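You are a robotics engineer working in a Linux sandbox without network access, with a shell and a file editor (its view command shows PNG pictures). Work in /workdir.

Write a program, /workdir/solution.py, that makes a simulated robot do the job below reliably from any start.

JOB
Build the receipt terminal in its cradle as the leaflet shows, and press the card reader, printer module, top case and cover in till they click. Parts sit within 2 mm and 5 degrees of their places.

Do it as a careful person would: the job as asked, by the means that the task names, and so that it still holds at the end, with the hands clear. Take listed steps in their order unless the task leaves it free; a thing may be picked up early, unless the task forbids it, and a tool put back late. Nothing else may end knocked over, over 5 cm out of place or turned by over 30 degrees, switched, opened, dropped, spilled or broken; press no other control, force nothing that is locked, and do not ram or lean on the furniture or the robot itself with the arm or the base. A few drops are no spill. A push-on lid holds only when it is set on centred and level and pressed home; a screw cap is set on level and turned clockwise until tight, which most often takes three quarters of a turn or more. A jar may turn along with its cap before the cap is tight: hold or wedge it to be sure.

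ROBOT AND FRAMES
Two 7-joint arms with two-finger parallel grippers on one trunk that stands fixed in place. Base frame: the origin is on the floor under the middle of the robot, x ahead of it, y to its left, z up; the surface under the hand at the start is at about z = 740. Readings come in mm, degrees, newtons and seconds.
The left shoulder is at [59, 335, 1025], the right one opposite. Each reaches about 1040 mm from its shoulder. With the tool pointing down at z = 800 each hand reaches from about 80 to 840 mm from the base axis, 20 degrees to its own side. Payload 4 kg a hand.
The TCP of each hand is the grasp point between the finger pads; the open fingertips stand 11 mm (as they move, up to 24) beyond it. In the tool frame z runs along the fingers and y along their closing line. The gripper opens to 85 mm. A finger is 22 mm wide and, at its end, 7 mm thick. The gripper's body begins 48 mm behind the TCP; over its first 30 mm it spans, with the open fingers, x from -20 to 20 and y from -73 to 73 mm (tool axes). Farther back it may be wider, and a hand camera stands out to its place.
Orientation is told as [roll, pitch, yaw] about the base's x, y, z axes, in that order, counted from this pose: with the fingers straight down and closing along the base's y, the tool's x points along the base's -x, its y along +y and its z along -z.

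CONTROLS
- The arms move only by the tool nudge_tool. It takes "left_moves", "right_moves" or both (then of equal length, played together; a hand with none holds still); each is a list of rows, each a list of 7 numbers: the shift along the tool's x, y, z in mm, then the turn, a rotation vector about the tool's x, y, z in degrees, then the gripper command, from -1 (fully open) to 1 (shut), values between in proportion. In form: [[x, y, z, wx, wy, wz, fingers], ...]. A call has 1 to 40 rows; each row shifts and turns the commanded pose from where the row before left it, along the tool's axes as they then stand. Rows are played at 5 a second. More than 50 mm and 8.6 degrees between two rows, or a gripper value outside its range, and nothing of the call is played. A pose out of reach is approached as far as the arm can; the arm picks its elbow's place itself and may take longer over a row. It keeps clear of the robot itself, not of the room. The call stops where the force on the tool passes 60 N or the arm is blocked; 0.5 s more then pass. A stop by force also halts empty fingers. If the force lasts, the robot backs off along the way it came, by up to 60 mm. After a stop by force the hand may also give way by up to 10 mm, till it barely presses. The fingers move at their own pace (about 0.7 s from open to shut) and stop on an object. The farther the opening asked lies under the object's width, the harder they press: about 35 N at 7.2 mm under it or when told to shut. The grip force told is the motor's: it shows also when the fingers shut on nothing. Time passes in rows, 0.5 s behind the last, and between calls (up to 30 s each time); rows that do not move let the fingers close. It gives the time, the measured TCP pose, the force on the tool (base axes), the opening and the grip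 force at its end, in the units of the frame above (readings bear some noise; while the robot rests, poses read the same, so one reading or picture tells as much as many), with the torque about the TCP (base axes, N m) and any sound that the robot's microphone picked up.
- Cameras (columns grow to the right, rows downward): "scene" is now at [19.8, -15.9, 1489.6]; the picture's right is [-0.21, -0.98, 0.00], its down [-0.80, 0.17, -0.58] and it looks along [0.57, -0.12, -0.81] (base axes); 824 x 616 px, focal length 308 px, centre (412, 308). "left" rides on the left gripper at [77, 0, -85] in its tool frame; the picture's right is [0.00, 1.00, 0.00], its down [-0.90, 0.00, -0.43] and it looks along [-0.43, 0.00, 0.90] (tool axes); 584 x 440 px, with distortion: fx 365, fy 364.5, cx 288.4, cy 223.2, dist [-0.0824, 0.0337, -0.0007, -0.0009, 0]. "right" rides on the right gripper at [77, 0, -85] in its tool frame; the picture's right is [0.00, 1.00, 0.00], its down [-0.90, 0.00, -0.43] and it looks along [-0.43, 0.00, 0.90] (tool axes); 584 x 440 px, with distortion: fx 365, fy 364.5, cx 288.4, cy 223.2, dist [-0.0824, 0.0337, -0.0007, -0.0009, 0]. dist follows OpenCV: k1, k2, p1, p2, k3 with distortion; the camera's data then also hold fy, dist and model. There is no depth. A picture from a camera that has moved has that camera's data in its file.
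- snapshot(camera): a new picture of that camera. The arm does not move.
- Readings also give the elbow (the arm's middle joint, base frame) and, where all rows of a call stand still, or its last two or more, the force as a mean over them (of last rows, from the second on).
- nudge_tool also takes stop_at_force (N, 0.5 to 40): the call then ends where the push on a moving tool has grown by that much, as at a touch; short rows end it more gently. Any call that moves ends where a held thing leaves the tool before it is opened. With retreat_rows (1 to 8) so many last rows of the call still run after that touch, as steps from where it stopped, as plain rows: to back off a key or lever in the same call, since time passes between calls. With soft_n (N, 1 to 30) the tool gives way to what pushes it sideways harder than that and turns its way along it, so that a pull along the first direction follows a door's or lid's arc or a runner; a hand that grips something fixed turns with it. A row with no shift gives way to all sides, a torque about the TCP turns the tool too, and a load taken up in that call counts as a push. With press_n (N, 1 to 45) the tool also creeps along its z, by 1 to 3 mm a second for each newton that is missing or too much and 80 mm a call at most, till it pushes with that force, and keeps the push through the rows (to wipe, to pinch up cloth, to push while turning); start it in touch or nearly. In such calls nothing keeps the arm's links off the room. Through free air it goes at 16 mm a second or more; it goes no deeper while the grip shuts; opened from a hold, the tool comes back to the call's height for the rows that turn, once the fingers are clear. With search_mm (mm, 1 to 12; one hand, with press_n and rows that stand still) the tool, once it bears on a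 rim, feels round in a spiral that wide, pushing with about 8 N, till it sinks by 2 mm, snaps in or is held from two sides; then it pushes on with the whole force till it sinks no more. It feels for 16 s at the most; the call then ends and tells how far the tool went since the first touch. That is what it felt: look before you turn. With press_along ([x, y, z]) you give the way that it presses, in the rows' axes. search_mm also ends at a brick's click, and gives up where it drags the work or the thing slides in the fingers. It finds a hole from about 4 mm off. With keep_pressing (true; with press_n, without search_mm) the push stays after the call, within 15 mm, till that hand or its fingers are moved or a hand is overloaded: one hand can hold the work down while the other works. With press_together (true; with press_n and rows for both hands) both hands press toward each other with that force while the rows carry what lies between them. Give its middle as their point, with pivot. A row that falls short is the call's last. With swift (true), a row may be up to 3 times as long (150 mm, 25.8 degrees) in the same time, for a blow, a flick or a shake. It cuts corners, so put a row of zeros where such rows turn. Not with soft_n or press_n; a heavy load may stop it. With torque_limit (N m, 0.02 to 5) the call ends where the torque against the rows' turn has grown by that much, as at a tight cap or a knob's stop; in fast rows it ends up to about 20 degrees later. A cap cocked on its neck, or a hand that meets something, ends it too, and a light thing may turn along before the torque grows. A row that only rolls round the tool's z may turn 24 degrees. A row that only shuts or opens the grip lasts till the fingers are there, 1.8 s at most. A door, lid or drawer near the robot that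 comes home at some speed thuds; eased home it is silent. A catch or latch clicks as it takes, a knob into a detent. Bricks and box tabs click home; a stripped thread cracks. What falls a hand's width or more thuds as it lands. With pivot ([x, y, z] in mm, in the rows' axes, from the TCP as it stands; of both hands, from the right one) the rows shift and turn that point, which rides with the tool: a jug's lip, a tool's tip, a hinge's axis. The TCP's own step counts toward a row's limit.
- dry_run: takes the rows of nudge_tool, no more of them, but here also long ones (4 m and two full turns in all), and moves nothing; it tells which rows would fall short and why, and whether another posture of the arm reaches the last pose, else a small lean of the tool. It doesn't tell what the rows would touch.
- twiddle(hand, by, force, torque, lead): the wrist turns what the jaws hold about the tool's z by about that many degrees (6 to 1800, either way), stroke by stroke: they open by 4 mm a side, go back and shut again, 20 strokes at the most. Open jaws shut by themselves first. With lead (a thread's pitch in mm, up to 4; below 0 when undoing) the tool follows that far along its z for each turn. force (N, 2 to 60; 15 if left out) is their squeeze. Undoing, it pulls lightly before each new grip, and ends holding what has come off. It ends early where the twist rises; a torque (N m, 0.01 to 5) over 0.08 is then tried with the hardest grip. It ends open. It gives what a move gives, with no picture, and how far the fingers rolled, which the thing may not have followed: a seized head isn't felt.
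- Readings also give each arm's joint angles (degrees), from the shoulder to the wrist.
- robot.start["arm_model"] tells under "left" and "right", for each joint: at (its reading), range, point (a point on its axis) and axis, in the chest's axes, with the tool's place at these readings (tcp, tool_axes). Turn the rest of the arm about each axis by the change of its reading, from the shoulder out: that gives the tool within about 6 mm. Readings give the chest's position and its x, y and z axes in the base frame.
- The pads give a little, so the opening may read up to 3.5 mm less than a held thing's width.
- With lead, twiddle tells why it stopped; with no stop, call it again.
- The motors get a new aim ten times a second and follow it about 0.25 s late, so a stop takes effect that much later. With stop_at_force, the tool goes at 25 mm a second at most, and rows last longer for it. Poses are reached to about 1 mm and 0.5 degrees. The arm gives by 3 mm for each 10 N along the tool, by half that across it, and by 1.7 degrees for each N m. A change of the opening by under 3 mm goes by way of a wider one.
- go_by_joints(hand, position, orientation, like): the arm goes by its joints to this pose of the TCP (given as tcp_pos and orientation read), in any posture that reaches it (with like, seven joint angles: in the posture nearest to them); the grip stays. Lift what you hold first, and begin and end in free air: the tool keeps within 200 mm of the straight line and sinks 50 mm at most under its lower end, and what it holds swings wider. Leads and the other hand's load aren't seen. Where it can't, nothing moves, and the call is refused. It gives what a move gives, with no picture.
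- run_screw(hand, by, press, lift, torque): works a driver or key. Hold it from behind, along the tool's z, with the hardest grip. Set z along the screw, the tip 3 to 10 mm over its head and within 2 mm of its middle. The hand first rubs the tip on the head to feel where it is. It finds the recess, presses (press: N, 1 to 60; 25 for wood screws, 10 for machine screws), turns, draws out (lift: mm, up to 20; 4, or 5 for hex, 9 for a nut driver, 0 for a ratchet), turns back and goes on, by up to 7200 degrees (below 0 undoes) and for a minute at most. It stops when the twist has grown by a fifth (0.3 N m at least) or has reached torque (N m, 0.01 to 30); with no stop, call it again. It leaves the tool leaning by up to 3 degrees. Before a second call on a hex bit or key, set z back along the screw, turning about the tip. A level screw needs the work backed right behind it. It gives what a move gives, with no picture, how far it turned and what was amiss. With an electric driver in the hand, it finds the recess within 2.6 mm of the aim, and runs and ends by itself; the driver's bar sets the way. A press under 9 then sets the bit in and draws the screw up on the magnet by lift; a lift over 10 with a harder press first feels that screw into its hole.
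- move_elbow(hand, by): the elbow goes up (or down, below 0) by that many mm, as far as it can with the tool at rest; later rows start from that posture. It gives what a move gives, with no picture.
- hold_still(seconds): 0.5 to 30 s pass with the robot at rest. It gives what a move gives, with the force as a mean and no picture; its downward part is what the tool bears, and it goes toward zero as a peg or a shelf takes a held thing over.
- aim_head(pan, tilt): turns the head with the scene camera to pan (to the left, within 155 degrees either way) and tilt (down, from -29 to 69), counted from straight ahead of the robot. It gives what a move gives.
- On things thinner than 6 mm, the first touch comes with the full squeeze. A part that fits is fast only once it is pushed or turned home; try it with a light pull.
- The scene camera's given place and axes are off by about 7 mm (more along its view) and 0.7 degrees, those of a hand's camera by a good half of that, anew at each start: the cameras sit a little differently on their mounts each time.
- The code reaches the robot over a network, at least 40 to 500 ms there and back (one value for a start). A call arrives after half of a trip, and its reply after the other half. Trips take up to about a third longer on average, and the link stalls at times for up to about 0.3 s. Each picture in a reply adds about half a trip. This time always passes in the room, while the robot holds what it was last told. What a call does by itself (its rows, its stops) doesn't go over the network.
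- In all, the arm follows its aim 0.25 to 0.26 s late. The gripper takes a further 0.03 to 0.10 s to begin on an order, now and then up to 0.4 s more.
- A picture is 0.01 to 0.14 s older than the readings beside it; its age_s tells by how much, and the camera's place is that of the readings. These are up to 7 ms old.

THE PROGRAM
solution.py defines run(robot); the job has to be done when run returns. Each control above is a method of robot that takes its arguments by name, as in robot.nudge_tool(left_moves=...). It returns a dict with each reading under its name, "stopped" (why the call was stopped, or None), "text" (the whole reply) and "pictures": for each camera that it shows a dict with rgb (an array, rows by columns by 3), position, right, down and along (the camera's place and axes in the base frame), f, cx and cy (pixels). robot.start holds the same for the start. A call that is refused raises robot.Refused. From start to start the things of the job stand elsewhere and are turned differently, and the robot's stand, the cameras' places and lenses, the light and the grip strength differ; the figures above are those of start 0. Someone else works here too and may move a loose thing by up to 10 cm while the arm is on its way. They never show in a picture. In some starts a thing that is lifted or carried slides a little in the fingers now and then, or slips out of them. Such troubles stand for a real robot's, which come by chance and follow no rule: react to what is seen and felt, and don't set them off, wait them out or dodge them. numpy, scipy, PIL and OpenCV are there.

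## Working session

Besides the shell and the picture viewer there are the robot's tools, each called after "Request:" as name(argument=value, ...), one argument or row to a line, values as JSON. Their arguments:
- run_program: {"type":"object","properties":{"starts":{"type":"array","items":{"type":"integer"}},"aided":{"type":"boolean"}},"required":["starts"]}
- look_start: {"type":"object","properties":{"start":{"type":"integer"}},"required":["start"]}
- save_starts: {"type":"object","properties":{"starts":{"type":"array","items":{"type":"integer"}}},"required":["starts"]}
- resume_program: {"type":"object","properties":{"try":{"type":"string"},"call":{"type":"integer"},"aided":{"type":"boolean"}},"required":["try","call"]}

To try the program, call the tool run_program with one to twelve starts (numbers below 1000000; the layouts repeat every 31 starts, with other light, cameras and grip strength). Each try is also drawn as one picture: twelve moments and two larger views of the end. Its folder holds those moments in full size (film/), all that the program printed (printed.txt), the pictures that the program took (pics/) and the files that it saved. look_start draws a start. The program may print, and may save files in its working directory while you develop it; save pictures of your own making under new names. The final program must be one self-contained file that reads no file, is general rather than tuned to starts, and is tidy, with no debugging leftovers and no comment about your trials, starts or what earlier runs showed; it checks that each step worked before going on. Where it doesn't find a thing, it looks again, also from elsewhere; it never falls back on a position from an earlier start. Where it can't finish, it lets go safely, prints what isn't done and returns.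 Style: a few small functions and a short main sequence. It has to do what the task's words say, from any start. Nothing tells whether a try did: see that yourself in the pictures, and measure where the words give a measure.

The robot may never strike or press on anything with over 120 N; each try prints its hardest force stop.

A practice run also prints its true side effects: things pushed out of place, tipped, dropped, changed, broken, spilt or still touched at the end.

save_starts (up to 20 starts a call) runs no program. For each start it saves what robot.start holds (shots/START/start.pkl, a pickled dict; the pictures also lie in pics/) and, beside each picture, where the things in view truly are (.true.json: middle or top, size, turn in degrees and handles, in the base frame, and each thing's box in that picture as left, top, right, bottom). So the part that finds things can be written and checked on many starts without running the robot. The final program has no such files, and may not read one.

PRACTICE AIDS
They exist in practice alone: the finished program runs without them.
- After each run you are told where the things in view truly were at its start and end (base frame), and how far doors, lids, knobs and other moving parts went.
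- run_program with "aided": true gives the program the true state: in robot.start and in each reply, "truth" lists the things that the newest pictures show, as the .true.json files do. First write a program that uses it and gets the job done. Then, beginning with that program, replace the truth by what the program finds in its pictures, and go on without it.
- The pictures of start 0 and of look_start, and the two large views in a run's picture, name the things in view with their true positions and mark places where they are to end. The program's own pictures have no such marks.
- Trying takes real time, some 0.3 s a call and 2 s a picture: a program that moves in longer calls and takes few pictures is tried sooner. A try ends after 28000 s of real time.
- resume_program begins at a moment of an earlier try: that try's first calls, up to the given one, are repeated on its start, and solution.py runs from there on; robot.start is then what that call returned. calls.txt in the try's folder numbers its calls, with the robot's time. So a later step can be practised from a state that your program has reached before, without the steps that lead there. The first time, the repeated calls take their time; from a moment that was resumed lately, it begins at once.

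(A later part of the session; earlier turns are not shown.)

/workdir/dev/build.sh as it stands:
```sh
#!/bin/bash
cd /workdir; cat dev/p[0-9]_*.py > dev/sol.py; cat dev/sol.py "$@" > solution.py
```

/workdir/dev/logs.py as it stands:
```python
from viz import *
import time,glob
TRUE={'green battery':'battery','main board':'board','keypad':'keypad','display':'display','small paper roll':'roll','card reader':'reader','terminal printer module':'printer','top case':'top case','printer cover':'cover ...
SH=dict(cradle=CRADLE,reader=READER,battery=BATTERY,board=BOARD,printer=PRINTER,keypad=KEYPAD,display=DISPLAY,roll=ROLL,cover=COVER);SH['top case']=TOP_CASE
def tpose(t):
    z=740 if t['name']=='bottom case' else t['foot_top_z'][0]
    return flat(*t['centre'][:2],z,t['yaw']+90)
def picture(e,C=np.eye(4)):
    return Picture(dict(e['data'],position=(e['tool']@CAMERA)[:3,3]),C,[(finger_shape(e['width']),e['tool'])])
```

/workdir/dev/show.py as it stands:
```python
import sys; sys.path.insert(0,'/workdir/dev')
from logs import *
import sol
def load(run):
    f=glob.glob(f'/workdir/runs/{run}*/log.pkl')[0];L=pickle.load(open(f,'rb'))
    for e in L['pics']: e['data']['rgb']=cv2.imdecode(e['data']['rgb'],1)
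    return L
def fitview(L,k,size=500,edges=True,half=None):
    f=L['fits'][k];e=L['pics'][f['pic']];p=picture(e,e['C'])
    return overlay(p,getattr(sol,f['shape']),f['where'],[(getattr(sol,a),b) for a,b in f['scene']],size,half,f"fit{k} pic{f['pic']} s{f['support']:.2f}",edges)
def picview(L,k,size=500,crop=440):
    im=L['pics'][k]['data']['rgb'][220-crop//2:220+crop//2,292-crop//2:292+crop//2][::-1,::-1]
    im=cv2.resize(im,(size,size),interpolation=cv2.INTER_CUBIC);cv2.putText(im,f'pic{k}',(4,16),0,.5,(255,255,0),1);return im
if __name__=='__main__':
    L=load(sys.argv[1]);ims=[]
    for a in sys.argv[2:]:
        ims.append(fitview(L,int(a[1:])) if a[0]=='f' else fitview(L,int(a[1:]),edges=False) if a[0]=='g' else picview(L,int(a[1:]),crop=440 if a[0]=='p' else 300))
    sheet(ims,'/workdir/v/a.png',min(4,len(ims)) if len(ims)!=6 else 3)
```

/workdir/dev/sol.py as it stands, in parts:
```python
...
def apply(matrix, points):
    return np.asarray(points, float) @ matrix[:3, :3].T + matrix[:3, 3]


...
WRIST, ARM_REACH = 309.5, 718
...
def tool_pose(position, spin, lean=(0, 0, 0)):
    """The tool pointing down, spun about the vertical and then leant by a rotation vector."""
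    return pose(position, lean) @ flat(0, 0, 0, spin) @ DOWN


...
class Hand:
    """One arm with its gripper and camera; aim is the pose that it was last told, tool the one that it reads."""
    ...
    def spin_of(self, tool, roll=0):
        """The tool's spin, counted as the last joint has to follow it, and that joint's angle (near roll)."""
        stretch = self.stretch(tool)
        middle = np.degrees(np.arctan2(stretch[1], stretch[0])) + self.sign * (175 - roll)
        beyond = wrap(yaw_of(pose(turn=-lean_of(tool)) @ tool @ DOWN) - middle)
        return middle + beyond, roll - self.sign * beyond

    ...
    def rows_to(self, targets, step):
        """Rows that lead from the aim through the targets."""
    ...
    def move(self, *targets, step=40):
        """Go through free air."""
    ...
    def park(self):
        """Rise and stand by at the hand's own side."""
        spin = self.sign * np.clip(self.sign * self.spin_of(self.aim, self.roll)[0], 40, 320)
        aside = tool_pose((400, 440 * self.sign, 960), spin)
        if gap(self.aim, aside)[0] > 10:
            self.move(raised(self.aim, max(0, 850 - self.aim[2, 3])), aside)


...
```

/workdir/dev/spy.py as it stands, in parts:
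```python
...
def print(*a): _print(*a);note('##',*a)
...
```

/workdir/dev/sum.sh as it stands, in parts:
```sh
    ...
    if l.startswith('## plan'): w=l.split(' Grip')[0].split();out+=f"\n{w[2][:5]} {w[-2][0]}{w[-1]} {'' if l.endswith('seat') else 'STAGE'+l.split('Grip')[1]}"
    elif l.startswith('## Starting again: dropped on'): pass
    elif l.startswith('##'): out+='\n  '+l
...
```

```bash
cd /workdir; bash dev/sum.sh 015 | cut -c1-230 | sed 's/Starting again: //; s/; the commanded pose is now the measured one//' | awk '/^==/{n=0} {n++} n<48'
```

```text
== 015_start11

card l0 
  ## DROP card reader 17 #0p24 ASKEW(489.2,97.8,748.4,-0.1,176.9,1.2 m0.72) lv0.55
card l360 STAGE [0. -0. 7.5] 0 [38. -3. 0.] [-46. 27. 0.] [367.39 4.54 760. -29.58 -110.4 110.4 ]
  ## the fingers met something at the card reader.
  close card reader [490.93 97.62 740. 0. 0. 1.62] 0.53 #1p29 ASKEW(489.3,97.9,747.8,179.8,-0.0,1.9 m0.77) lv0.53
card r382 STAGE [-0. 0. 7.5] 1 [-0. -38. 0.] [0. -54. 0.] [360.11 0.34 754. 0. 90. 0. ]
  ## the fingers met something at the card reader.
  close card reader [487.77 97.45 740. -0. -0. -179.12] 0.51 #2p34 ASKEW(489.1,97.3,748.5,-179.1,0.8,-5.5 m0.73) lv0.54
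card l357 STAGE [0. 0. 7.5] 0 [37. -3. 0.] [-0. -53. 0.] [360.11 0.34 760. 69.28 69.28 69.28]
  ## the fingers met something at the card reader.
  close card reader [492.56 97.75 740. 0. 0. 0.58] 0.48 #3p39 ASKEW(489.2,97.7,747.9,-179.8,-0.0,-3.6 m0.78) lv0.53
card l390 STAGE [7. 0. 7.5] 1 [0. 30. -0.] [-50. 29. 0.] [367.39 4.54 754. 46.72 -80.93 46.72]
  ## the fingers met something at the card reader.
  close card reader [491.35 97.68 740. 0. 0. 1.34] 0.53 #4p44 ASKEW(489.2,97.8,747.7,179.4,0.1,1.7 m0.81) lv0.52
card r379 STAGE [0. 10. 7.5] 0 [45. -1. 0.] [-44. -0. 0.] [364.96 5.19 760. 90. 0. 0. ]
  ## the fingers met something at the card reader.
  close card reader [491.03 97.65 740. 0. 0. 2.07] 0.54 #5p49 ASKEW(490.8,97.8,745.6,-172.7,0.0,1.6 m0.67) lv0.55
card l431 STAGE [0. -9.5 7.5] 0 [38. 1. -0.] [-0. -60. 0.] [360.11 0.34 760. 69.28 69.28 69.28]
  ## the card reader is not where it was.
  close card reader [490.54 97.79 740. 0. 0. 2.04] 0.55 #6p54 ASKEW(489.2,97.7,748.1,-177.0,-1.0,-8.4 m0.68) lv0.53
card l362 STAGE [6.5 0. 7.5] 1 [2. 38. -0.] [-0. -47. 0.] [360.11 0.34 754. 127.28 -0. 127.28]
  ## the fingers met something at the card reader.
  close card reader [491.03 97.83 740. 0. 0. 0.97] 0.54 #7p59 ASKEW(489.2,97.7,747.5,-178.0,-0.3,-0.6 m0.77) lv0.53
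card r372 STAGE [0. 10. 7.5] 0 [45. -0. 0.] [-47. -0. 0.] [364.96 5.19 760. 90. 0. 0. ]
  ## the fingers met something at the card reader.
  close card reader [491.19 97.65 740. 0. 0. 1.21] 0.53 #8p64 ASKEW(489.0,97.3,749.2,-176.8,-0.4,-8.3 m0.72) lv0.53
card l381 STAGE [0. 10. 7.5] 0 [30. -5. 0.] [-0. -63. 0.] [360.11 0.34 760. 69.28 69.28 69.28]
  ## the fingers met something at the card reader.
  close card reader [490.79 97.96 740. 0. 0. 1.89] 0.55 #9p69 ASKEW(489.2,97.8,748.2,179.5,-0.0,2.8 m0.62) lv0.52
card l390 STAGE [-0. 0. 7.5] 1 [-0. -30. 0.] [0. -62. 0.] [360.11 0.34 754. 0. 90. 0. ]
  ## the fingers met something at the card reader.
  close card reader [487.94 97.67 740. -0. -0. -178.82] 0.5 #10p74 ASKEW(495.3,103.9,748.1,126.3,126.0,1.8 m0.77) lv0.64
card l398 STAGE [0. -10. 7.5] 0 [-0. -30. 0.] [-0. -62. 0.] [360.11 0.34 760. -69.28 69.28 -69.28]
  ## the fingers met something at the card reader.
  ## Stopped: the card reader did not go in. Not done: card reader, battery, main board, printer module, keypad, display, top case, paper roll, cover.
== 015_start18

card l0 
  ## DROP card reader 28 #0p24 ASKEW(549.4,-42.2,757.1,13.4,7.4,115.5 m0.87) lv-0.04
card l65 STAGE [0. -0.5 2. ] 0 [15. -18. 0.] [29. 17. -0.] [405.12 0.07 740. -0. -0. -150. ]
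card l0  L(0.1,0.2,0.5) F(0.3)! I(-0.2,0.2,0.0 t0.4 s0.91 c-0.5,0.6)
batte l0 
  ## DROP battery 12
  close battery [579.29 -40.2 740. 0. 0. -3.04] 0.54 #1p42 ASKEW(568.8,-39.9,755.7,0.4,7.1,-0.7 m0.84) lv0.4
batte l13 STAGE [-7. 0. 7.5] 1 [0. 4. -0.] [0. -3. 0.] [385.12 0.06 740. 0. 0. 0. ] SLID(-0.6,-0.3,-0.0,-0.7,1.4,-0.7 s0.97)
batte l0 
  ## the battery has slipped out. #2p53 ASKEW(493.9,-63.2,752.8,126.0,126.3,2.3 m0.46) lv0.33
batte l0  L(0.8,-0.2,0.1) I(0.4,-0.3,0.3 t0.6 s0.93 c-0.5,0.4)
main l0 
  ## DROP main board 20 #3p76 ASKEW(567.0,-39.3,772.4,0.2,-2.9,-0.4 m0.74) lv0.21
main l43 STAGE [0. 0. -0.7] 1 [0. 0. -0.] [0. 3. -0.] [345.12 0.04 740. 0. 0. 0. ]
  ## the main board has slipped out. #4p82 ASKEW(477.6,-46.9,804.9,-95.1,-87.8,92.5 m0.12) lv-0.02
  spotted main board [588.72 -34.86 754. 0. 0. 0.45] 0.39 #5p94 ASKEW(571.1,-39.6,772.5,-0.2,-2.8,-0.1 m0.73) lv0.22
main l42 STAGE [0. 0. -0.7] 1 [-0. 0. 0.] [0. 3. -0.] [345.12 0.04 740. 0. 0. 0. ]
main l5  I(0.3,0.2,0.5 t0.8 s0.92 c-0.5,0.2) L(-0.2,-0.4,-0.5) I(-0.5,-0.1,0.4 t0.7 s0.81 c-0.6,0.3)
print l6 
  ## DROP printer module 39 #6p114 ASKEW(640.1,-82.7,761.5,41.4,-9.1,14.8 m0.53) lv0.33
print r19 STAGE [1.5 0. 23. ] 1 [42. -3. 0.] [0. -0. 0.] [365.87 -1.45 740. 0. 0. 0. ] SLID(2.5,-0.9,-3.0,-0.1,-7.4,-1.6 s0.56)
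print r0  I(-0.6,0.1,0.6 t0.8 s0.8 c-0.6,0.2) L(0.1,-1.1,2.2) P! I(-0.1,0.1,0.0 t0.5 s0.66 c-0.6,-0.1)
keypa r0 
  ## DROP keypad 12 #7p134 ASKEW(525.8,-50.5,779.9,-5.9,0.4,1.5 m0.84) lv0.16
keypa l13 STAGE [0. 0. 5.5] 0 [-6. 0. 0.] [0. -0. 0.] [365.12 0.05 740. 0. 0. 0. ]
keypa l0  L(1.3,0.5,0.5) I(0.2,0.2,0.5 t0.6 s0.89 c0.3,0.3)
displ r0 
  ## the display is not in the fingers. #8p152 ASKEW(630.3,-169.7,740.0,0.6,-0.2,133.6 m0.89) lv0.89
displ r10  I(0.2,0.1,0.7 t0.7 s0.9 c0.1,0.3)
  ## DROP display 10 #9p160 ASKEW(514.7,-69.7,748.9,-126.8,-126.8,-2.4 m0.67) lv0.68
displ r278 STAGE [0. 0. -0.] 1 [22. 1. -0.] [0. -23. 0.] [365.12 0.05 740. 0. 0. 0. ]
  ## the right hand did not get to its place (None). #10p165 ASKEW(518.6,-37.8,783.8,14.6,176.7,-7.4 m0.58) lv0.13
displ l165 STAGE [14. 0. 5.] 1 [-9. -29. 0.] [-0. -63. 0.] [360.12 0.05 768. 127.28 -0. 127.28] SLID(-12.1,-1.3,0.9,-0.3,-6.8,-0.5 s0.68)
  ## the left hand did not get to its place (None).
  ## the left hand did not get to its place (None). #11p172 ASKEW(330.6,2.8,754.5,-5.1,-178.0,-0.3 m0.7) lv0.2
displ l152 STAGE [-0. 0. 8.5] 1 [-2. -30. 0.] [-50. 29. 0.] [367.62 4.38 768. 46.72 -80.93 46.72] SLID(2.4,-0.7,1.6,-0.1,-4.4,-0.1 s0.6) #12p179 ASKEW(349.3,-29.8,755.5,88.9,-151.4,3.7 m0.68) lv0.21
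displ l149 STAGE [-0.5 0. 8.5] 1 [20. -11. 0.] [-0. -62. 0.] [360.12 0.05 768. 127.28 -0. 127.28] SLID(2.1,-0.3,0.8,0.1,-2.6,0.1 s0.8)
  ## the left hand did not get to its place (None).
  ## the left hand did not get to its place (None). #13p186 ASKEW(399.9,-1.2,755.9,0.4,174.5,0.1 m0.71) lv0.2
displ l152 STAGE [0.5 0. 5. ] 1 [0. 22. -0.] [0. -62. 0.] [360.12 0.05 768. 0. 90. 0. ]
  ## the left hand did not get to its place (None).
  ## the left hand did not get to its place (None).
  ## the left hand did not get to its place (None). #14p193 ASKEW(400.9,14.7,755.9,179.5,-2.0,8.8 m0.71) lv0.2
displ l152 STAGE [-0.5 0. 5. ] 1 [0. 22. -0.] [-0. -62. 0.] [360.12 0.05 768. 127.28 -0. 127.28]
  ## the display has slipped out.
== 015_start6

card l1 
  ## DROP card reader 36 #0p24 ASKEW(641.9,32.0,766.5,45.2,52.0,-88.8 m0.77) lv0.16
card l138 STAGE [-1. 0. 1.5] 1 [-29. 9. 0.] [-21. 36. 0.] [507.83 1.58 750.65 63.58 17.04 -137.91]
card l1  L(0.1,0.1,0.6) F(0.1)! I(-0.2,0.1,0.5 t0.6 s0.89 c-0.5,0.1)
batte l0 
  ## DROP battery 7
  close battery [680.92 60.03 740. 0. 0. 179.75] 0.5 #1p42 ASKEW(671.2,59.7,755.1,-0.7,6.9,0.0 m0.82) lv0.37
batte l14 STAGE [-7. 0. 7.5] 1 [-1. 3. 0.] [0. -3. 0.] [484.63 -0.3 740. 0. 0. 0. ]
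batte l0  SLID(1.1,-0.3,-0.9,-1.1,-0.8,-0.3 s0.89) L(0.4,-0.2,0.1) I(-0.6,-0.1,0.4 t0.8 s0.88 c-0.7,-0.1)
main l0 
  ## DROP main board 18 #2p60 ASKEW(655.1,67.9,777.3,15.2,1.4,7.0 m0.78) lv0.25
main l39 STAGE [0. 0. -1.] 1 [17. -13. 0.] [0. -15. 0.] [444.63 -0.37 740. 0. 0. 0. ]
main l5  I(-0.4,-0.0,0.2 t0.4 s0.9 c-0.6,0.1) L(0.5,-0.9,-0.6) I(-0.7,-0.6,0.0 t0.4 s0.76 c-0.6,-0.3)
print l12 
  ## DROP printer module 3 #3p80 ASKEW(768.6,59.9,758.4,0.0,-5.1,0.1 m0.55) lv0.41
print l31 STAGE [1.5 0. 23. ] 1 [0. -17. 0.] [0. -12. 0.] [465.38 -1.84 740. 0. 0. 0. ] SLID(-0.3,0.2,0.0,0.3,0.4,0.4 s0.4)
print l12  I(-0.5,-0.5,0.3 t0.7 s0.74 c-0.7,-0.6) L(-0.6,-0.2,1.4) P! I(-1.3,0.4,-1.0 t2.6 s0.72 c-0.6,-0.4)
keypa r3 
  ## DROP keypad 4 #4p100 ASKEW(623.2,59.6,779.5,4.8,-2.1,4.2 m0.81) lv0.19
keypa l11 STAGE [0. 0. 5.5] 0 [5. -2. 0.] [0. -0. 0.] [464.63 -0.34 740. 0. 0. 0. ]
keypa l0  L(0.7,-0.1,0.9) I(0.3,0.3,0.5 t0.8 s0.86 c-0.5,-0.2)
displ r13 STAGE [0. 0. -0.7] 1 [0. -0. 0.] [0. -0. 0.] [464.63 -0.34 740. 0. 0. 0. ]
  ## the right hand did not get to its place (stopped in row 18 (right hand): the held thing left the tool). #5p118 ASKEW(584.2,-37.2,740.0,0.4,-0.4,62.7 m0.85) lv0.84
displ l3  I(0.2,0.3,0.8 t0.8 s0.83 c-0.6,-0.6)
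  ## DROP display 7 #6p126 ASKEW(689.6,66.6,779.9,5.7,-0.5,0.4 m0.81) lv-0.05
displ l42 STAGE [-14. 0. -0.] 1 [6. -22. 0.] [0. -22. 0.] [464.63 -0.34 740. 0. 0. 0. ]
displ l3  I(0.2,0.4,0.7 t0.6 s0.84 c-0.5,-0.6)
  ## the left hand did not get to its place (stopped in row 2 (left hand): the held thing left the tool). #7p139 ASKEW(465.0,-2.2,739.8,0.0,0.6,0.1 m0.83) lv0.83
displ l3  I(0.2,0.4,0.7 t0.5 s0.81 c-0.2,-0.7)
  ## the left hand did not get to its place (stopped in row 9 (left hand): the held thing left the tool). #8p147 ASKEW(493.7,3.2,740.1,0.2,-0.2,158.1 m0.85) lv0.85
displ l3  I(0.1,0.3,0.9 t0.6 s0.82 c-0.3,-0.4) L(-0.2,0.3,0.2) I(-0.1,0.1,0.0 t0.4 s0.9 c-0.8,-1.0)
  close top case [791.17 -283.71 740. -0. -0. -137.79] 0.63
top r25 STAGE [-7 0 18] 1 [8. -9. 0.] [0. 12. -0.] [444.67 -20.37 740. 0. 0. 0. ]
top l0 
  ## DROP top case 10 #9p167 ASKEW(656.7,51.3,775.6,9.0,-0.3,4.1 m0.82) lv0.27
top r10 STAGE [-7 0 18] 1 [9. 0. -0.] [0. -0. 0.] [444.67 -20.37 740. 0. 0. 0. ]
top l0  I(-0.1,-0.2,0.3 t0.2 s0.91 c-0.6,0.0)
  ## the top case has slipped out. #10p180 ASKEW( m0.0)
top l0  I(-0.1,-0.1,0.3 t0.1 s0.91 c-0.5,-0.2) L(0.3,-0.2,1.1) P! I(-0.4,-0.1,0.1 t0.2 s0.89 c-0.2,-0.2)
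paper l13 
  ## DROP paper roll 27 #11p205 ASKEW(765.8,54.0,795.2,-146.6,5.2,-28.7 m0.91) lv-0.07
paper r281 STAGE [0 0 20] 1 [30. -21. 0.] [0. -24. 0.] [484.63 -0.3 740. 0. 0. 0. ]
  ## the paper roll is not in the fingers. #12p211 ASKEW(767.1,55.3,796.4,-146.2,4.0,-27.6 m0.89) lv-0.09
  ## in place paper roll I(-0.3,0.2,1.1 t0.7 s0.29 c0.7,0.6)
  ## the paper roll does not sit in its place. #13p217 ASKEW(767.7,55.5,796.9,-146.7,3.2,-24.6 m0.89) lv-0.1
== 015_start9

card l0 
  ## DROP card reader 31 #0p24 ASKEW(488.8,-52.5,748.7,-175.4,-1.2,-9.5 m0.66) lv0.6
card r352 STAGE [0. 0. 7.5] 0 [38. -5. 0.] [-0. -57. 0.] [400.19 -9.51 760. 69.28 69.28 69.28]
  ## the fingers met something at the card reader.
  close card reader [490.95 -51.71 740. 0. 0. 2.34] 0.55 #1p29 ASKEW(489.1,-126.9,747.6,173.8,0.6,4.0 m0.69) lv0.53
card l387 STAGE [0. -0.5 7.5] 0 [-37. -3. 0.] [-51. 29. 0.] [407.47 -5.31 760. -29.58 -110.4 110.4 ]
  ## the card reader is not where it was.
  close card reader [490.44 -127.12 740. 0. 0. 0.13] 0.53 #2p34 ASKEW(489.6,-126.9,748.6,167.5,0.7,4.4 m0.6) lv0.51
card l365 STAGE [0. -0.5 7.5] 0 [-37. -3. 0.] [-65. 0. 0.] [405.04 -4.66 760. -0. -127.28 127.28]
  ## the fingers met something at the card reader.
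  close card reader [490.01 -126.66 740. 0. 0. -1.91] 0.51 #3p39 ASKEW(494.7,-46.9,748.6,-125.5,125.5,-3.8 m0.74) lv0.64
card r379 STAGE [0. -10. 7.5] 0 [0. 22. -0.] [64. -0. 0.] [405.04 -14.36 760. -90. 0. 0. ]
  ## the fingers met something at the card reader.
  close card reader [494.25 -45.91 740. 0. 0. -89.53] 0.58 #4p44 ASKEW(488.9,-55.6,747.8,179.6,-0.4,0.4 m0.71) lv0.54
card r365 STAGE [0. 10. 7.5] 0 [45. -0. 0.] [-45. -0. 0.] [405.04 -4.66 760. 90. 0. 0. ]
  ## the fingers met something at the card reader. #5p49 ASKEW(489.3,-52.5,746.6,-179.9,-0.0,0.1 m0.81) lv0.52
card l386 STAGE [0. 0. 7.5] 1 [0. -37. 0.] [0. -52. 0.] [400.19 -9.51 754. 0. 90. 0. ]
  ## the card reader is not where it was.
  close card reader [487.59 -51.88 740. -0. -0. -179.29] 0.51 #6p54 ASKEW(489.3,-51.7,748.1,-177.5,-1.8,-2.7 m0.69) lv0.53
card r388 STAGE [7. 0. 7.5] 1 [2. 30. -0.] [-0. -58. 0.] [400.19 -9.51 754. 127.28 -0. 127.28]
  ## the fingers met something at the card reader.
  close card reader [489.82 -51.49 740. 0. 0. 2.16] 0.55 #7p59 ASKEW(489.1,-52.1,747.0,-179.4,-0.0,7.3 m0.74) lv0.55
card l381 STAGE [0. 0. 7.5] 1 [0. -45. 0.] [0. -40. 0.] [400.19 -9.51 754. 0. 90. 0. ]
  ## the fingers met something at the card reader.
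  close card reader [491.47 -51.68 740. 0. 0. 3.15] 0.48 #8p64 ASKEW(489.4,-52.0,748.0,-179.9,-0.4,-3.2 m0.72) lv0.52
card r399 STAGE [0. 0. 7.5] 0 [38. -2. 0.] [-26. -46. 0.] [400.84 -7.08 760. 80.93 46.72 46.72]
  ## the fingers met something at the card reader.
  close card reader [489. -51.79 740. 0. 0. 1.78] 0.51 #9p69 ASKEW(489.2,-126.8,747.9,175.3,0.5,5.0 m0.72) lv0.53
card r388 STAGE [7. 0. 7.5] 1 [-4. 30. 0.] [-0. -57. 0.] [400.19 -9.51 754. 127.28 -0. 127.28]
  ## the fingers met something at the card reader.
  close card reader [487.65 -127.03 740. -0. -0. -179.72] 0.52 #10p74 ASKEW(489.2,-52.2,748.5,-176.3,-1.2,-6.4 m0.69) lv0.54
card r377 STAGE [0. 0. 7.5] 0 [38. -3. 0.] [-0. -56. 0.] [400.19 -9.51 760. 69.28 69.28 69.28]
  ## the fingers met something at the card reader.
  ## Stopped: the card reader did not go in. Not done: card reader, battery, main board, printer module, keypad, display, top case, paper roll, cover.
```

```bash
cd /workdir; python dev/show.py 015_start11 q24 q25 q26 q27; cp v/a.png v/b.png; python dev/show.py 015_start9 q24 q25 q26 q27; cp v/a.png v/c.png; python dev/show.py 015_start6 q205 q206 q207 q208; python -c "
import cv2,numpy as np
cv2.imwrite('v/a.png',cv2.resize(np.vstack([cv2.imread(f'v/{k}.png') for k in 'bca']),None,fx=.75,fy=.75,interpolation=cv2.INTER_AREA))"; for p in "18:battery has slipped" "18:board has slipped" "6:top case has slipped" "18:DROP display" "6:paper roll is not in the f"; do grep -B7 -m1 "${p#*:}" runs/015_start${p%%:*}/trace.txt | cut -c1-170; echo; done
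```

```text
232 l 1 376.1 -0.9 770.1 | 0.1 -0.1 0.6 F -0.5 -0.6 0.3 w 48.1  
233 l 1 376.1 -0.9 770.2 | 0.1 -0.1 0.5 F -0.1 0.3 0.3 w 38.2  
235 pic 52 left [376.1  -0.9 770.2] F [0.06, -0.07, 0.15]
   fit 43 pic 52 BATTERY [0.17 0.05 0.   0.   0.   0.1 ] s 0.69
   fit 44 pic 52 BATTERY [-0.14  0.04 -0.28  0.14  0.78  0.01] s 0.82
236 l 5 376.0 -0.8 834.0 | 0.1 -0.1 0.6 F 0.1 -0.2 -0.2 w 30.8 stopped in row 5 (left hand): the held thing left the tool; the commanded pose is now the measured one 
237 l 5 570.4 -38.9 833.3 | 0.1 0.2 0.5 F 0.1 -0.1 0.8 w 30.8  
## Starting again: the battery has slipped out.

363 l 1 567.6 -39.5 791.6 | 0.2 -0.4 179.7 F 0.3 0.1 -0.5 w 65.9  
364 l 1 567.4 -39.2 792.4 | 0.2 -0.4 179.7 F -0.6 0.2 0.1 w 56.1  
366 pic 81 left [567.4 -39.2 792.4] F [-0.12, -0.18, -0.02]
   fit 69 pic 81 BOARD [-0.05  0.3   0.21 -0.02  0.27 -0.04] s 0.74
   fit 70 pic 81 BOARD [ 0.  0.  0. -0. -0.  0.] s 0.74
367 l 3 568.0 -40.4 827.8 | 0.3 -0.3 179.6 F 1.0 0.0 0.6 w 49.2 stopped in row 3 (left hand): the held thing left the tool; the commanded pose is now the measured one 
368 l 6 347.1 -0.3 823.1 | 0.1 -2.8 179.9 F -0.7 -1.0 -0.3 w 49.2  
## Starting again: the main board has slipped out.

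830 l 1 437.5 -20.2 771.8 | -0.2 -0.2 -0.3 F 0.5 -0.5 -0.2 w 85.2  
831 l 1 437.2 -20.5 772.5 | -0.1 -0.2 -0.3 F 0.2 0.4 3.4 w 77.8  
833 pic 179 left [437.  -20.4 772.5] F [-0.45, 0.12, 2.45]
   fit 211 pic 179 TOP_CASE [ 0.45 -0.5   0.    0.    0.   -0.08] s 0.57
   fit 212 pic 179 TOP_CASE [-0.28  0.04  0.51 -0.13  0.1  -0.01] s 0.6
834 l 5 437.2 -18.8 843.5 | -0.3 -0.3 -0.3 F -0.3 -0.2 0.2 w 70.4 stopped in row 5 (left hand): the held thing left the tool; the commanded pose is now the measured one 
835 l 6 651.4 59.1 843.8 | -0.4 -0.1 -0.4 F 1.2 -0.7 -0.3 w 70.4  
## Starting again: the top case has slipped out.

715 r 1 630.1 -169.2 754.6 | 0.0 0.1 133.9 F 2.4 -0.9 1.7 w 76.0  
717 pic 159 right [ 630.1 -169.2  754.6] F [1.71, -0.36, 2.29]
   fit 159 pic 159 DISPLAY [ 0.84 -0.01  0.    0.    0.    0.25] s 0.82
   fit 160 pic 159 DISPLAY [-0.31 -0.02  0.37 -0.18  0.44 -0.07] s 0.83
718 r 5 631.6 -169.5 825.0 | -0.1 0.1 133.9 F -0.2 0.0 0.5 w 69.4 stopped in row 5 (right hand): the held thing left the tool; the commanded pose is now the measured one 
719 r 30 594.4 -48.5 825.6 | 2.0 -1.5 6.6 F 0.2 0.2 -0.5 w 69.4  
720 r 1 594.4 -48.5 825.5 | 2.0 -1.5 6.6 F 0.3 0.6 0.3 w 77.0  
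## DROP display 10

952 r 18 stop_a=6 756.3 45.2 806.8 | -32.2 18.3 170.9 F -0.1 -2.9 0.7 w 67.2 FORCE 
953 r 1 756.6 45.7 806.8 | -32.2 18.1 170.7 F -3.9 -5.8 4.1 w 68.0  
954 r 1 756.6 46.6 806.5 | -32.4 18.2 170.8 F -5.6 -8.4 5.8 w 68.0  pop
955 r 1 756.9 46.7 806.0 | -32.3 18.2 170.7 F -8.4 -9.4 8.5 w 68.5  snap
956 r 1 757.1 46.4 805.5 | -32.1 18.1 170.8 F -10.9 -10.8 8.6 w 68.7  
957 r 1 756.4 38.9 805.0 | -31.6 17.7 170.8 F -18.8 -20.2 12.1 w 52.4  
959 pic 210 right [756.4  38.9 805. ] F [-17.81, -21.02, 12.19]
## Starting again: the paper roll is not in the fingers.
```

View /workdir/v/a.png

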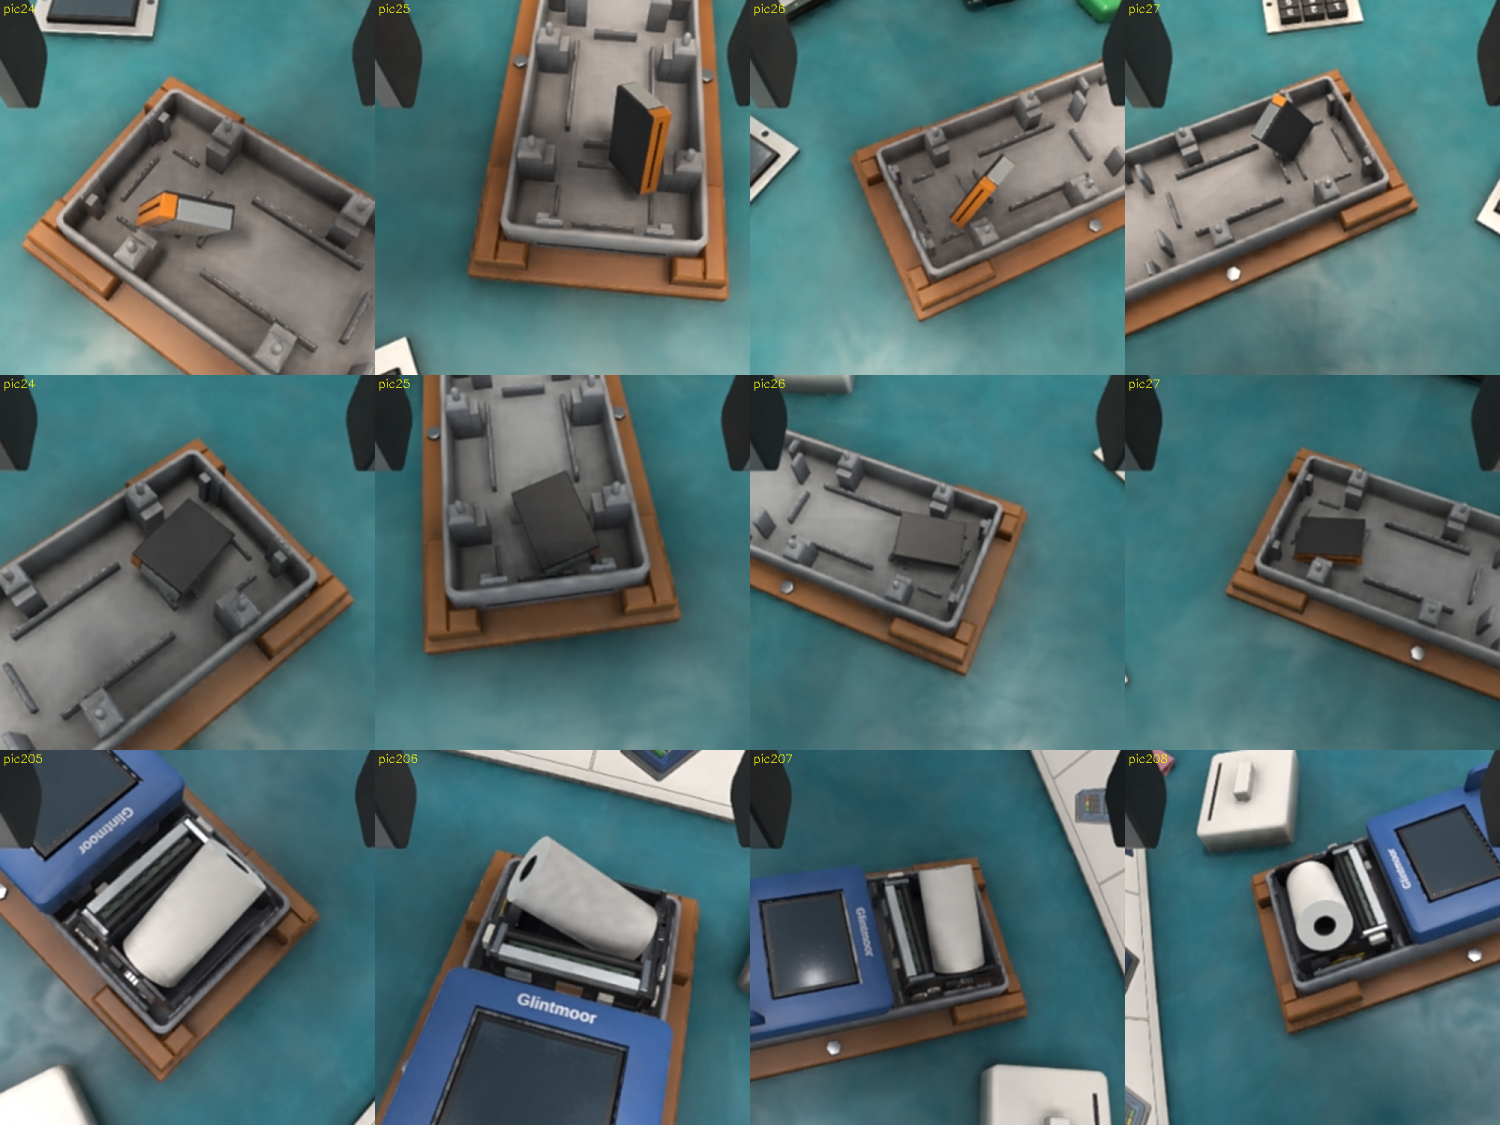

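```bash
cd /workdir; cat > dev/x_lean.py <<'P'

def run(robot):
    import pickle
    h=Hand(robot,'left');o=Hand(robot,'right');o.park();out=[]
    for x in (380,500):
        h.move(tool_pose((x,0,850),130))
        for d in range(0,360,45):
            for spin in range(0,360,45):
                for L in (50,):
                    t=tool_pose((x,0,790),spin,L*np.array([-np.sin(np.radians(d)),np.cos(np.radians(d)),0]))
                    rows=h.rows_to([t],40)
                    r=robot.dry_run(left_moves=rows[:40])
                    out.append((x,d,spin,apply(t,(0,0,-WRIST)).round(),round(h.spin_of(t)[1]),len(rows),r['text']))
    print(r.keys(),r['text'][:600])
    pickle.dump(out,open('log.pkl','wb'))
P
bash dev/build.sh dev/x_lean.py
```

```text
(no output)
```

Request:
run_program(
  starts=[18],
  aided=true,
)

```text
start 18: the program ran to its end; ended at 54 s after 131 calls; force stops 0; side effects: none; picture: runs/016_start18/film.png
truly, at the start (base frame, mm): green battery middle [529.0, 94.0, 749.0], turned 123.0 degrees; main board middle [565.0, 175.0, 757.0], turned -88.0 degrees; keypad middle [422.0, -166.0, 746.0], turned -39.0 degrees; display middle [558.0, -186.0, 745.0], turned -131.0 degrees; small paper roll middle [530.0, 308.0, 755.0], turned -147.0 degrees; card reader middle [368.0, -39.0, 745.0], turned 74.0 degrees; terminal printer module middle [718.0, 140.0, 756.0], turned -157.0 degrees; top case middle [511.0, -345.0, 756.0], turned -79.0 degrees; printer cover middle [683.0, -270.0, 757.0], turned 120.0 degrees; bottom case middle [595.0, -40.0, 765.0], turned -90.0 degrees; board rest middle [565.0, 175.0, 747.0], turned 0.0 degrees
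truly, at the end (base frame, mm): green battery middle [529.0, 94.0, 749.0], turned 123.0 degrees; main board middle [565.0, 175.0, 757.0], turned -88.0 degrees; keypad middle [422.0, -166.0, 746.0], turned -39.0 degrees; display middle [558.0, -186.0, 745.0], turned -131.0 degrees; small paper roll middle [530.0, 308.0, 755.0], turned -147.0 degrees; card reader middle [368.0, -39.0, 745.0], turned 74.0 degrees; terminal printer module middle [718.0, 140.0, 756.0], turned -157.0 degrees; top case middle [511.0, -345.0, 756.0], turned -79.0 degrees; printer cover middle [683.0, -270.0, 757.0], turned 120.0 degrees; bottom case middle [595.0, -40.0, 765.0], turned -90.0 degrees; module nest middle [555.0, -575.0, 750.0], turned -86.0 degrees; roll rest middle [700.0, 230.0, 744.0], turned 0.0 degrees; terminal leaflet middle [898.0, 1.0, 873.0], turned -90.0 degrees; bare printer module middle [678.0, -620.0, 756.0], turned 82.0 degrees
dict_keys(['stopped', 'text', 'left hand would fall short', 'truth', 'pictures']) left hand would fall short: row 18, 20, 21, 22, 24 (row 18: joint 6 at its end (1 is at the shoulder); short by 3.0 mm and 8.0 degrees; no clear posture reaches the last pose from here; it does with the tool turned by [-5.0, -25.0, -16.0] degrees about the base axes)
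```

```bash
cd /workdir; python - <<'P'
import pickle,re,collections
O=pickle.load(open('runs/016_start18/log.pkl','rb'))
print(collections.Counter(re.sub(r'[-\d.]+','#',o[-1])[:130] for o in O).most_common(3))
for k in range(0,len(O),8):
    row=O[k:k+8];s=f'x{row[0][0]} wristdir {row[0][1]:3} {row[0][3]} '
    for o in row:
        t=o[-1];m=re.search(r'row \d+: ([^;(]*)',t);sh=re.search(r'short by ([\d.]+) mm and ([\d.]+)',t)
        s+=f" {o[4]:4}:"+(f"{re.sub('joint | at its end','',m.group(1)).strip()[:8]}".ljust(8) if m else 'ok      ')
    print(s)
P
python - <<'P'
import pickle
s=pickle.load(open('/workdir/shots/0/start.pkl','rb'))
m=s['arm_model']['left']
print(m if not isinstance(m,dict) else {k:v for k,v in m.items()})
P
```

```text
[('every row is in reach', 102), ('left hand would fall short: row # (row #: joint # at its end (# is at the shoulder); short by # mm and # degrees; no clear posture', 8), ('left hand would fall short: row #, # (row #: joint # at its end (# is at the shoulder); short by # mm and # degrees; no clear post', 7)]
x380 wristdir   0 [617.   0. 989.]   144:ok         99:ok         54:ok          9:ok        -36:ok        -81:ok       -126:ok       -171:ok      
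x380 wristdir  45 [548. 168. 989.]   156:ok        111:ok         66:ok         21:ok        -24:ok        -69:ok       -114:ok       -159:ok      
x380 wristdir  90 [380. 237. 989.]   158:ok        113:ok         68:ok         23:ok        -22:ok        -67:ok       -112:ok       -157:ok      
x380 wristdir 135 [212. 168. 989.]   128:4          83:4          38:4          -7:4         -52:4         -97:4        -142:4         173:4       
x380 wristdir 180 [143.   0. 989.]    99:ok         54:ok          9:ok        -36:ok        -81:ok       -126:6, 7     -171:the arm   144:ok      
x380 wristdir 225 [ 212. -168.  989.]   102:ok         57:ok         12:ok        -33:ok        -78:ok       -123:ok       -168:ok        147:ok      
x380 wristdir 270 [ 380. -237.  989.]   114:ok         69:ok         24:ok        -21:ok        -66:ok       -111:ok       -156:ok        159:ok      
x380 wristdir 315 [ 548. -168.  989.]   129:ok         84:ok         39:ok         -6:ok        -51:ok        -96:ok       -141:ok        174:ok      
x500 wristdir   0 [737.   0. 989.]   149:6         104:6          59:6          14:6         -31:6         -76:6        -121:6        -166:6       
x500 wristdir  45 [668. 168. 989.]   160:ok        115:ok         70:ok         25:ok        -20:ok        -65:ok       -110:ok       -155:ok      
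x500 wristdir  90 [500. 237. 989.]   162:ok        117:ok         72:ok         27:ok        -18:ok        -63:ok       -108:ok       -153:ok      
x500 wristdir 135 [332. 168. 989.]   144:ok         99:ok         54:ok          9:ok        -36:ok        -81:ok       -126:ok       -171:ok      
x500 wristdir 180 [263.   0. 989.]   116:ok         71:ok         26:ok        -19:ok        -64:ok       -109:ok       -154:ok        161:ok      
x500 wristdir 225 [ 332. -168.  989.]   114:ok         69:ok         24:ok        -21:ok        -66:ok       -111:ok       -156:ok        159:ok      
x500 wristdir 270 [ 500. -237.  989.]   123:ok         78:ok         33:ok        -12:ok        -57:ok       -102:ok       -147:ok        168:ok      
x500 wristdir 315 [ 668. -168.  989.]   135:6          90:6          45:6           0:6         -45:6         -90:6        -135:6        -180:6       
{'at': [-7.23, 26.79, -37.02, 81.25, 16.15, 77.28, 149.61], 'range': [[-175.0, 175.0], [-126.0, 126.0], [-175.0, 175.0], [2.0, 145.0], [-175.0, 175.0], [-117.0, 117.0], [-175.0, 175.0]], 'point': [[60.0, 330.0, -128.4], [59.3, 335.3, 0.0], [152.6, 353.6, 187.8], [243.9, 360.0, 377.3], [416.6, 251.8, 333.2], [505.7, 199.4, 309.9], [505.6, 199.2, 142.4]], 'axis': [[0.0, 0.0, -1.0], [-0.1258, 0.9921, 0.0], [0.4472, 0.0567, 0.8926], [0.4328, 0.8597, -0.2714], [0.8417, -0.4932, -0.22], [0.5055, 0.8628, -0.0001], [0.0001, -0.0001, -1.0]], 'slides': [False, False, False, False, False, False, False], 'tcp': [505.6, 199.2, 0.4], 'tool_axes': [[-1.0, -0.0003, -0.0001], [-0.0003, 1.0, -0.0001], [0.0001, -0.0001, -1.0]]}
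```

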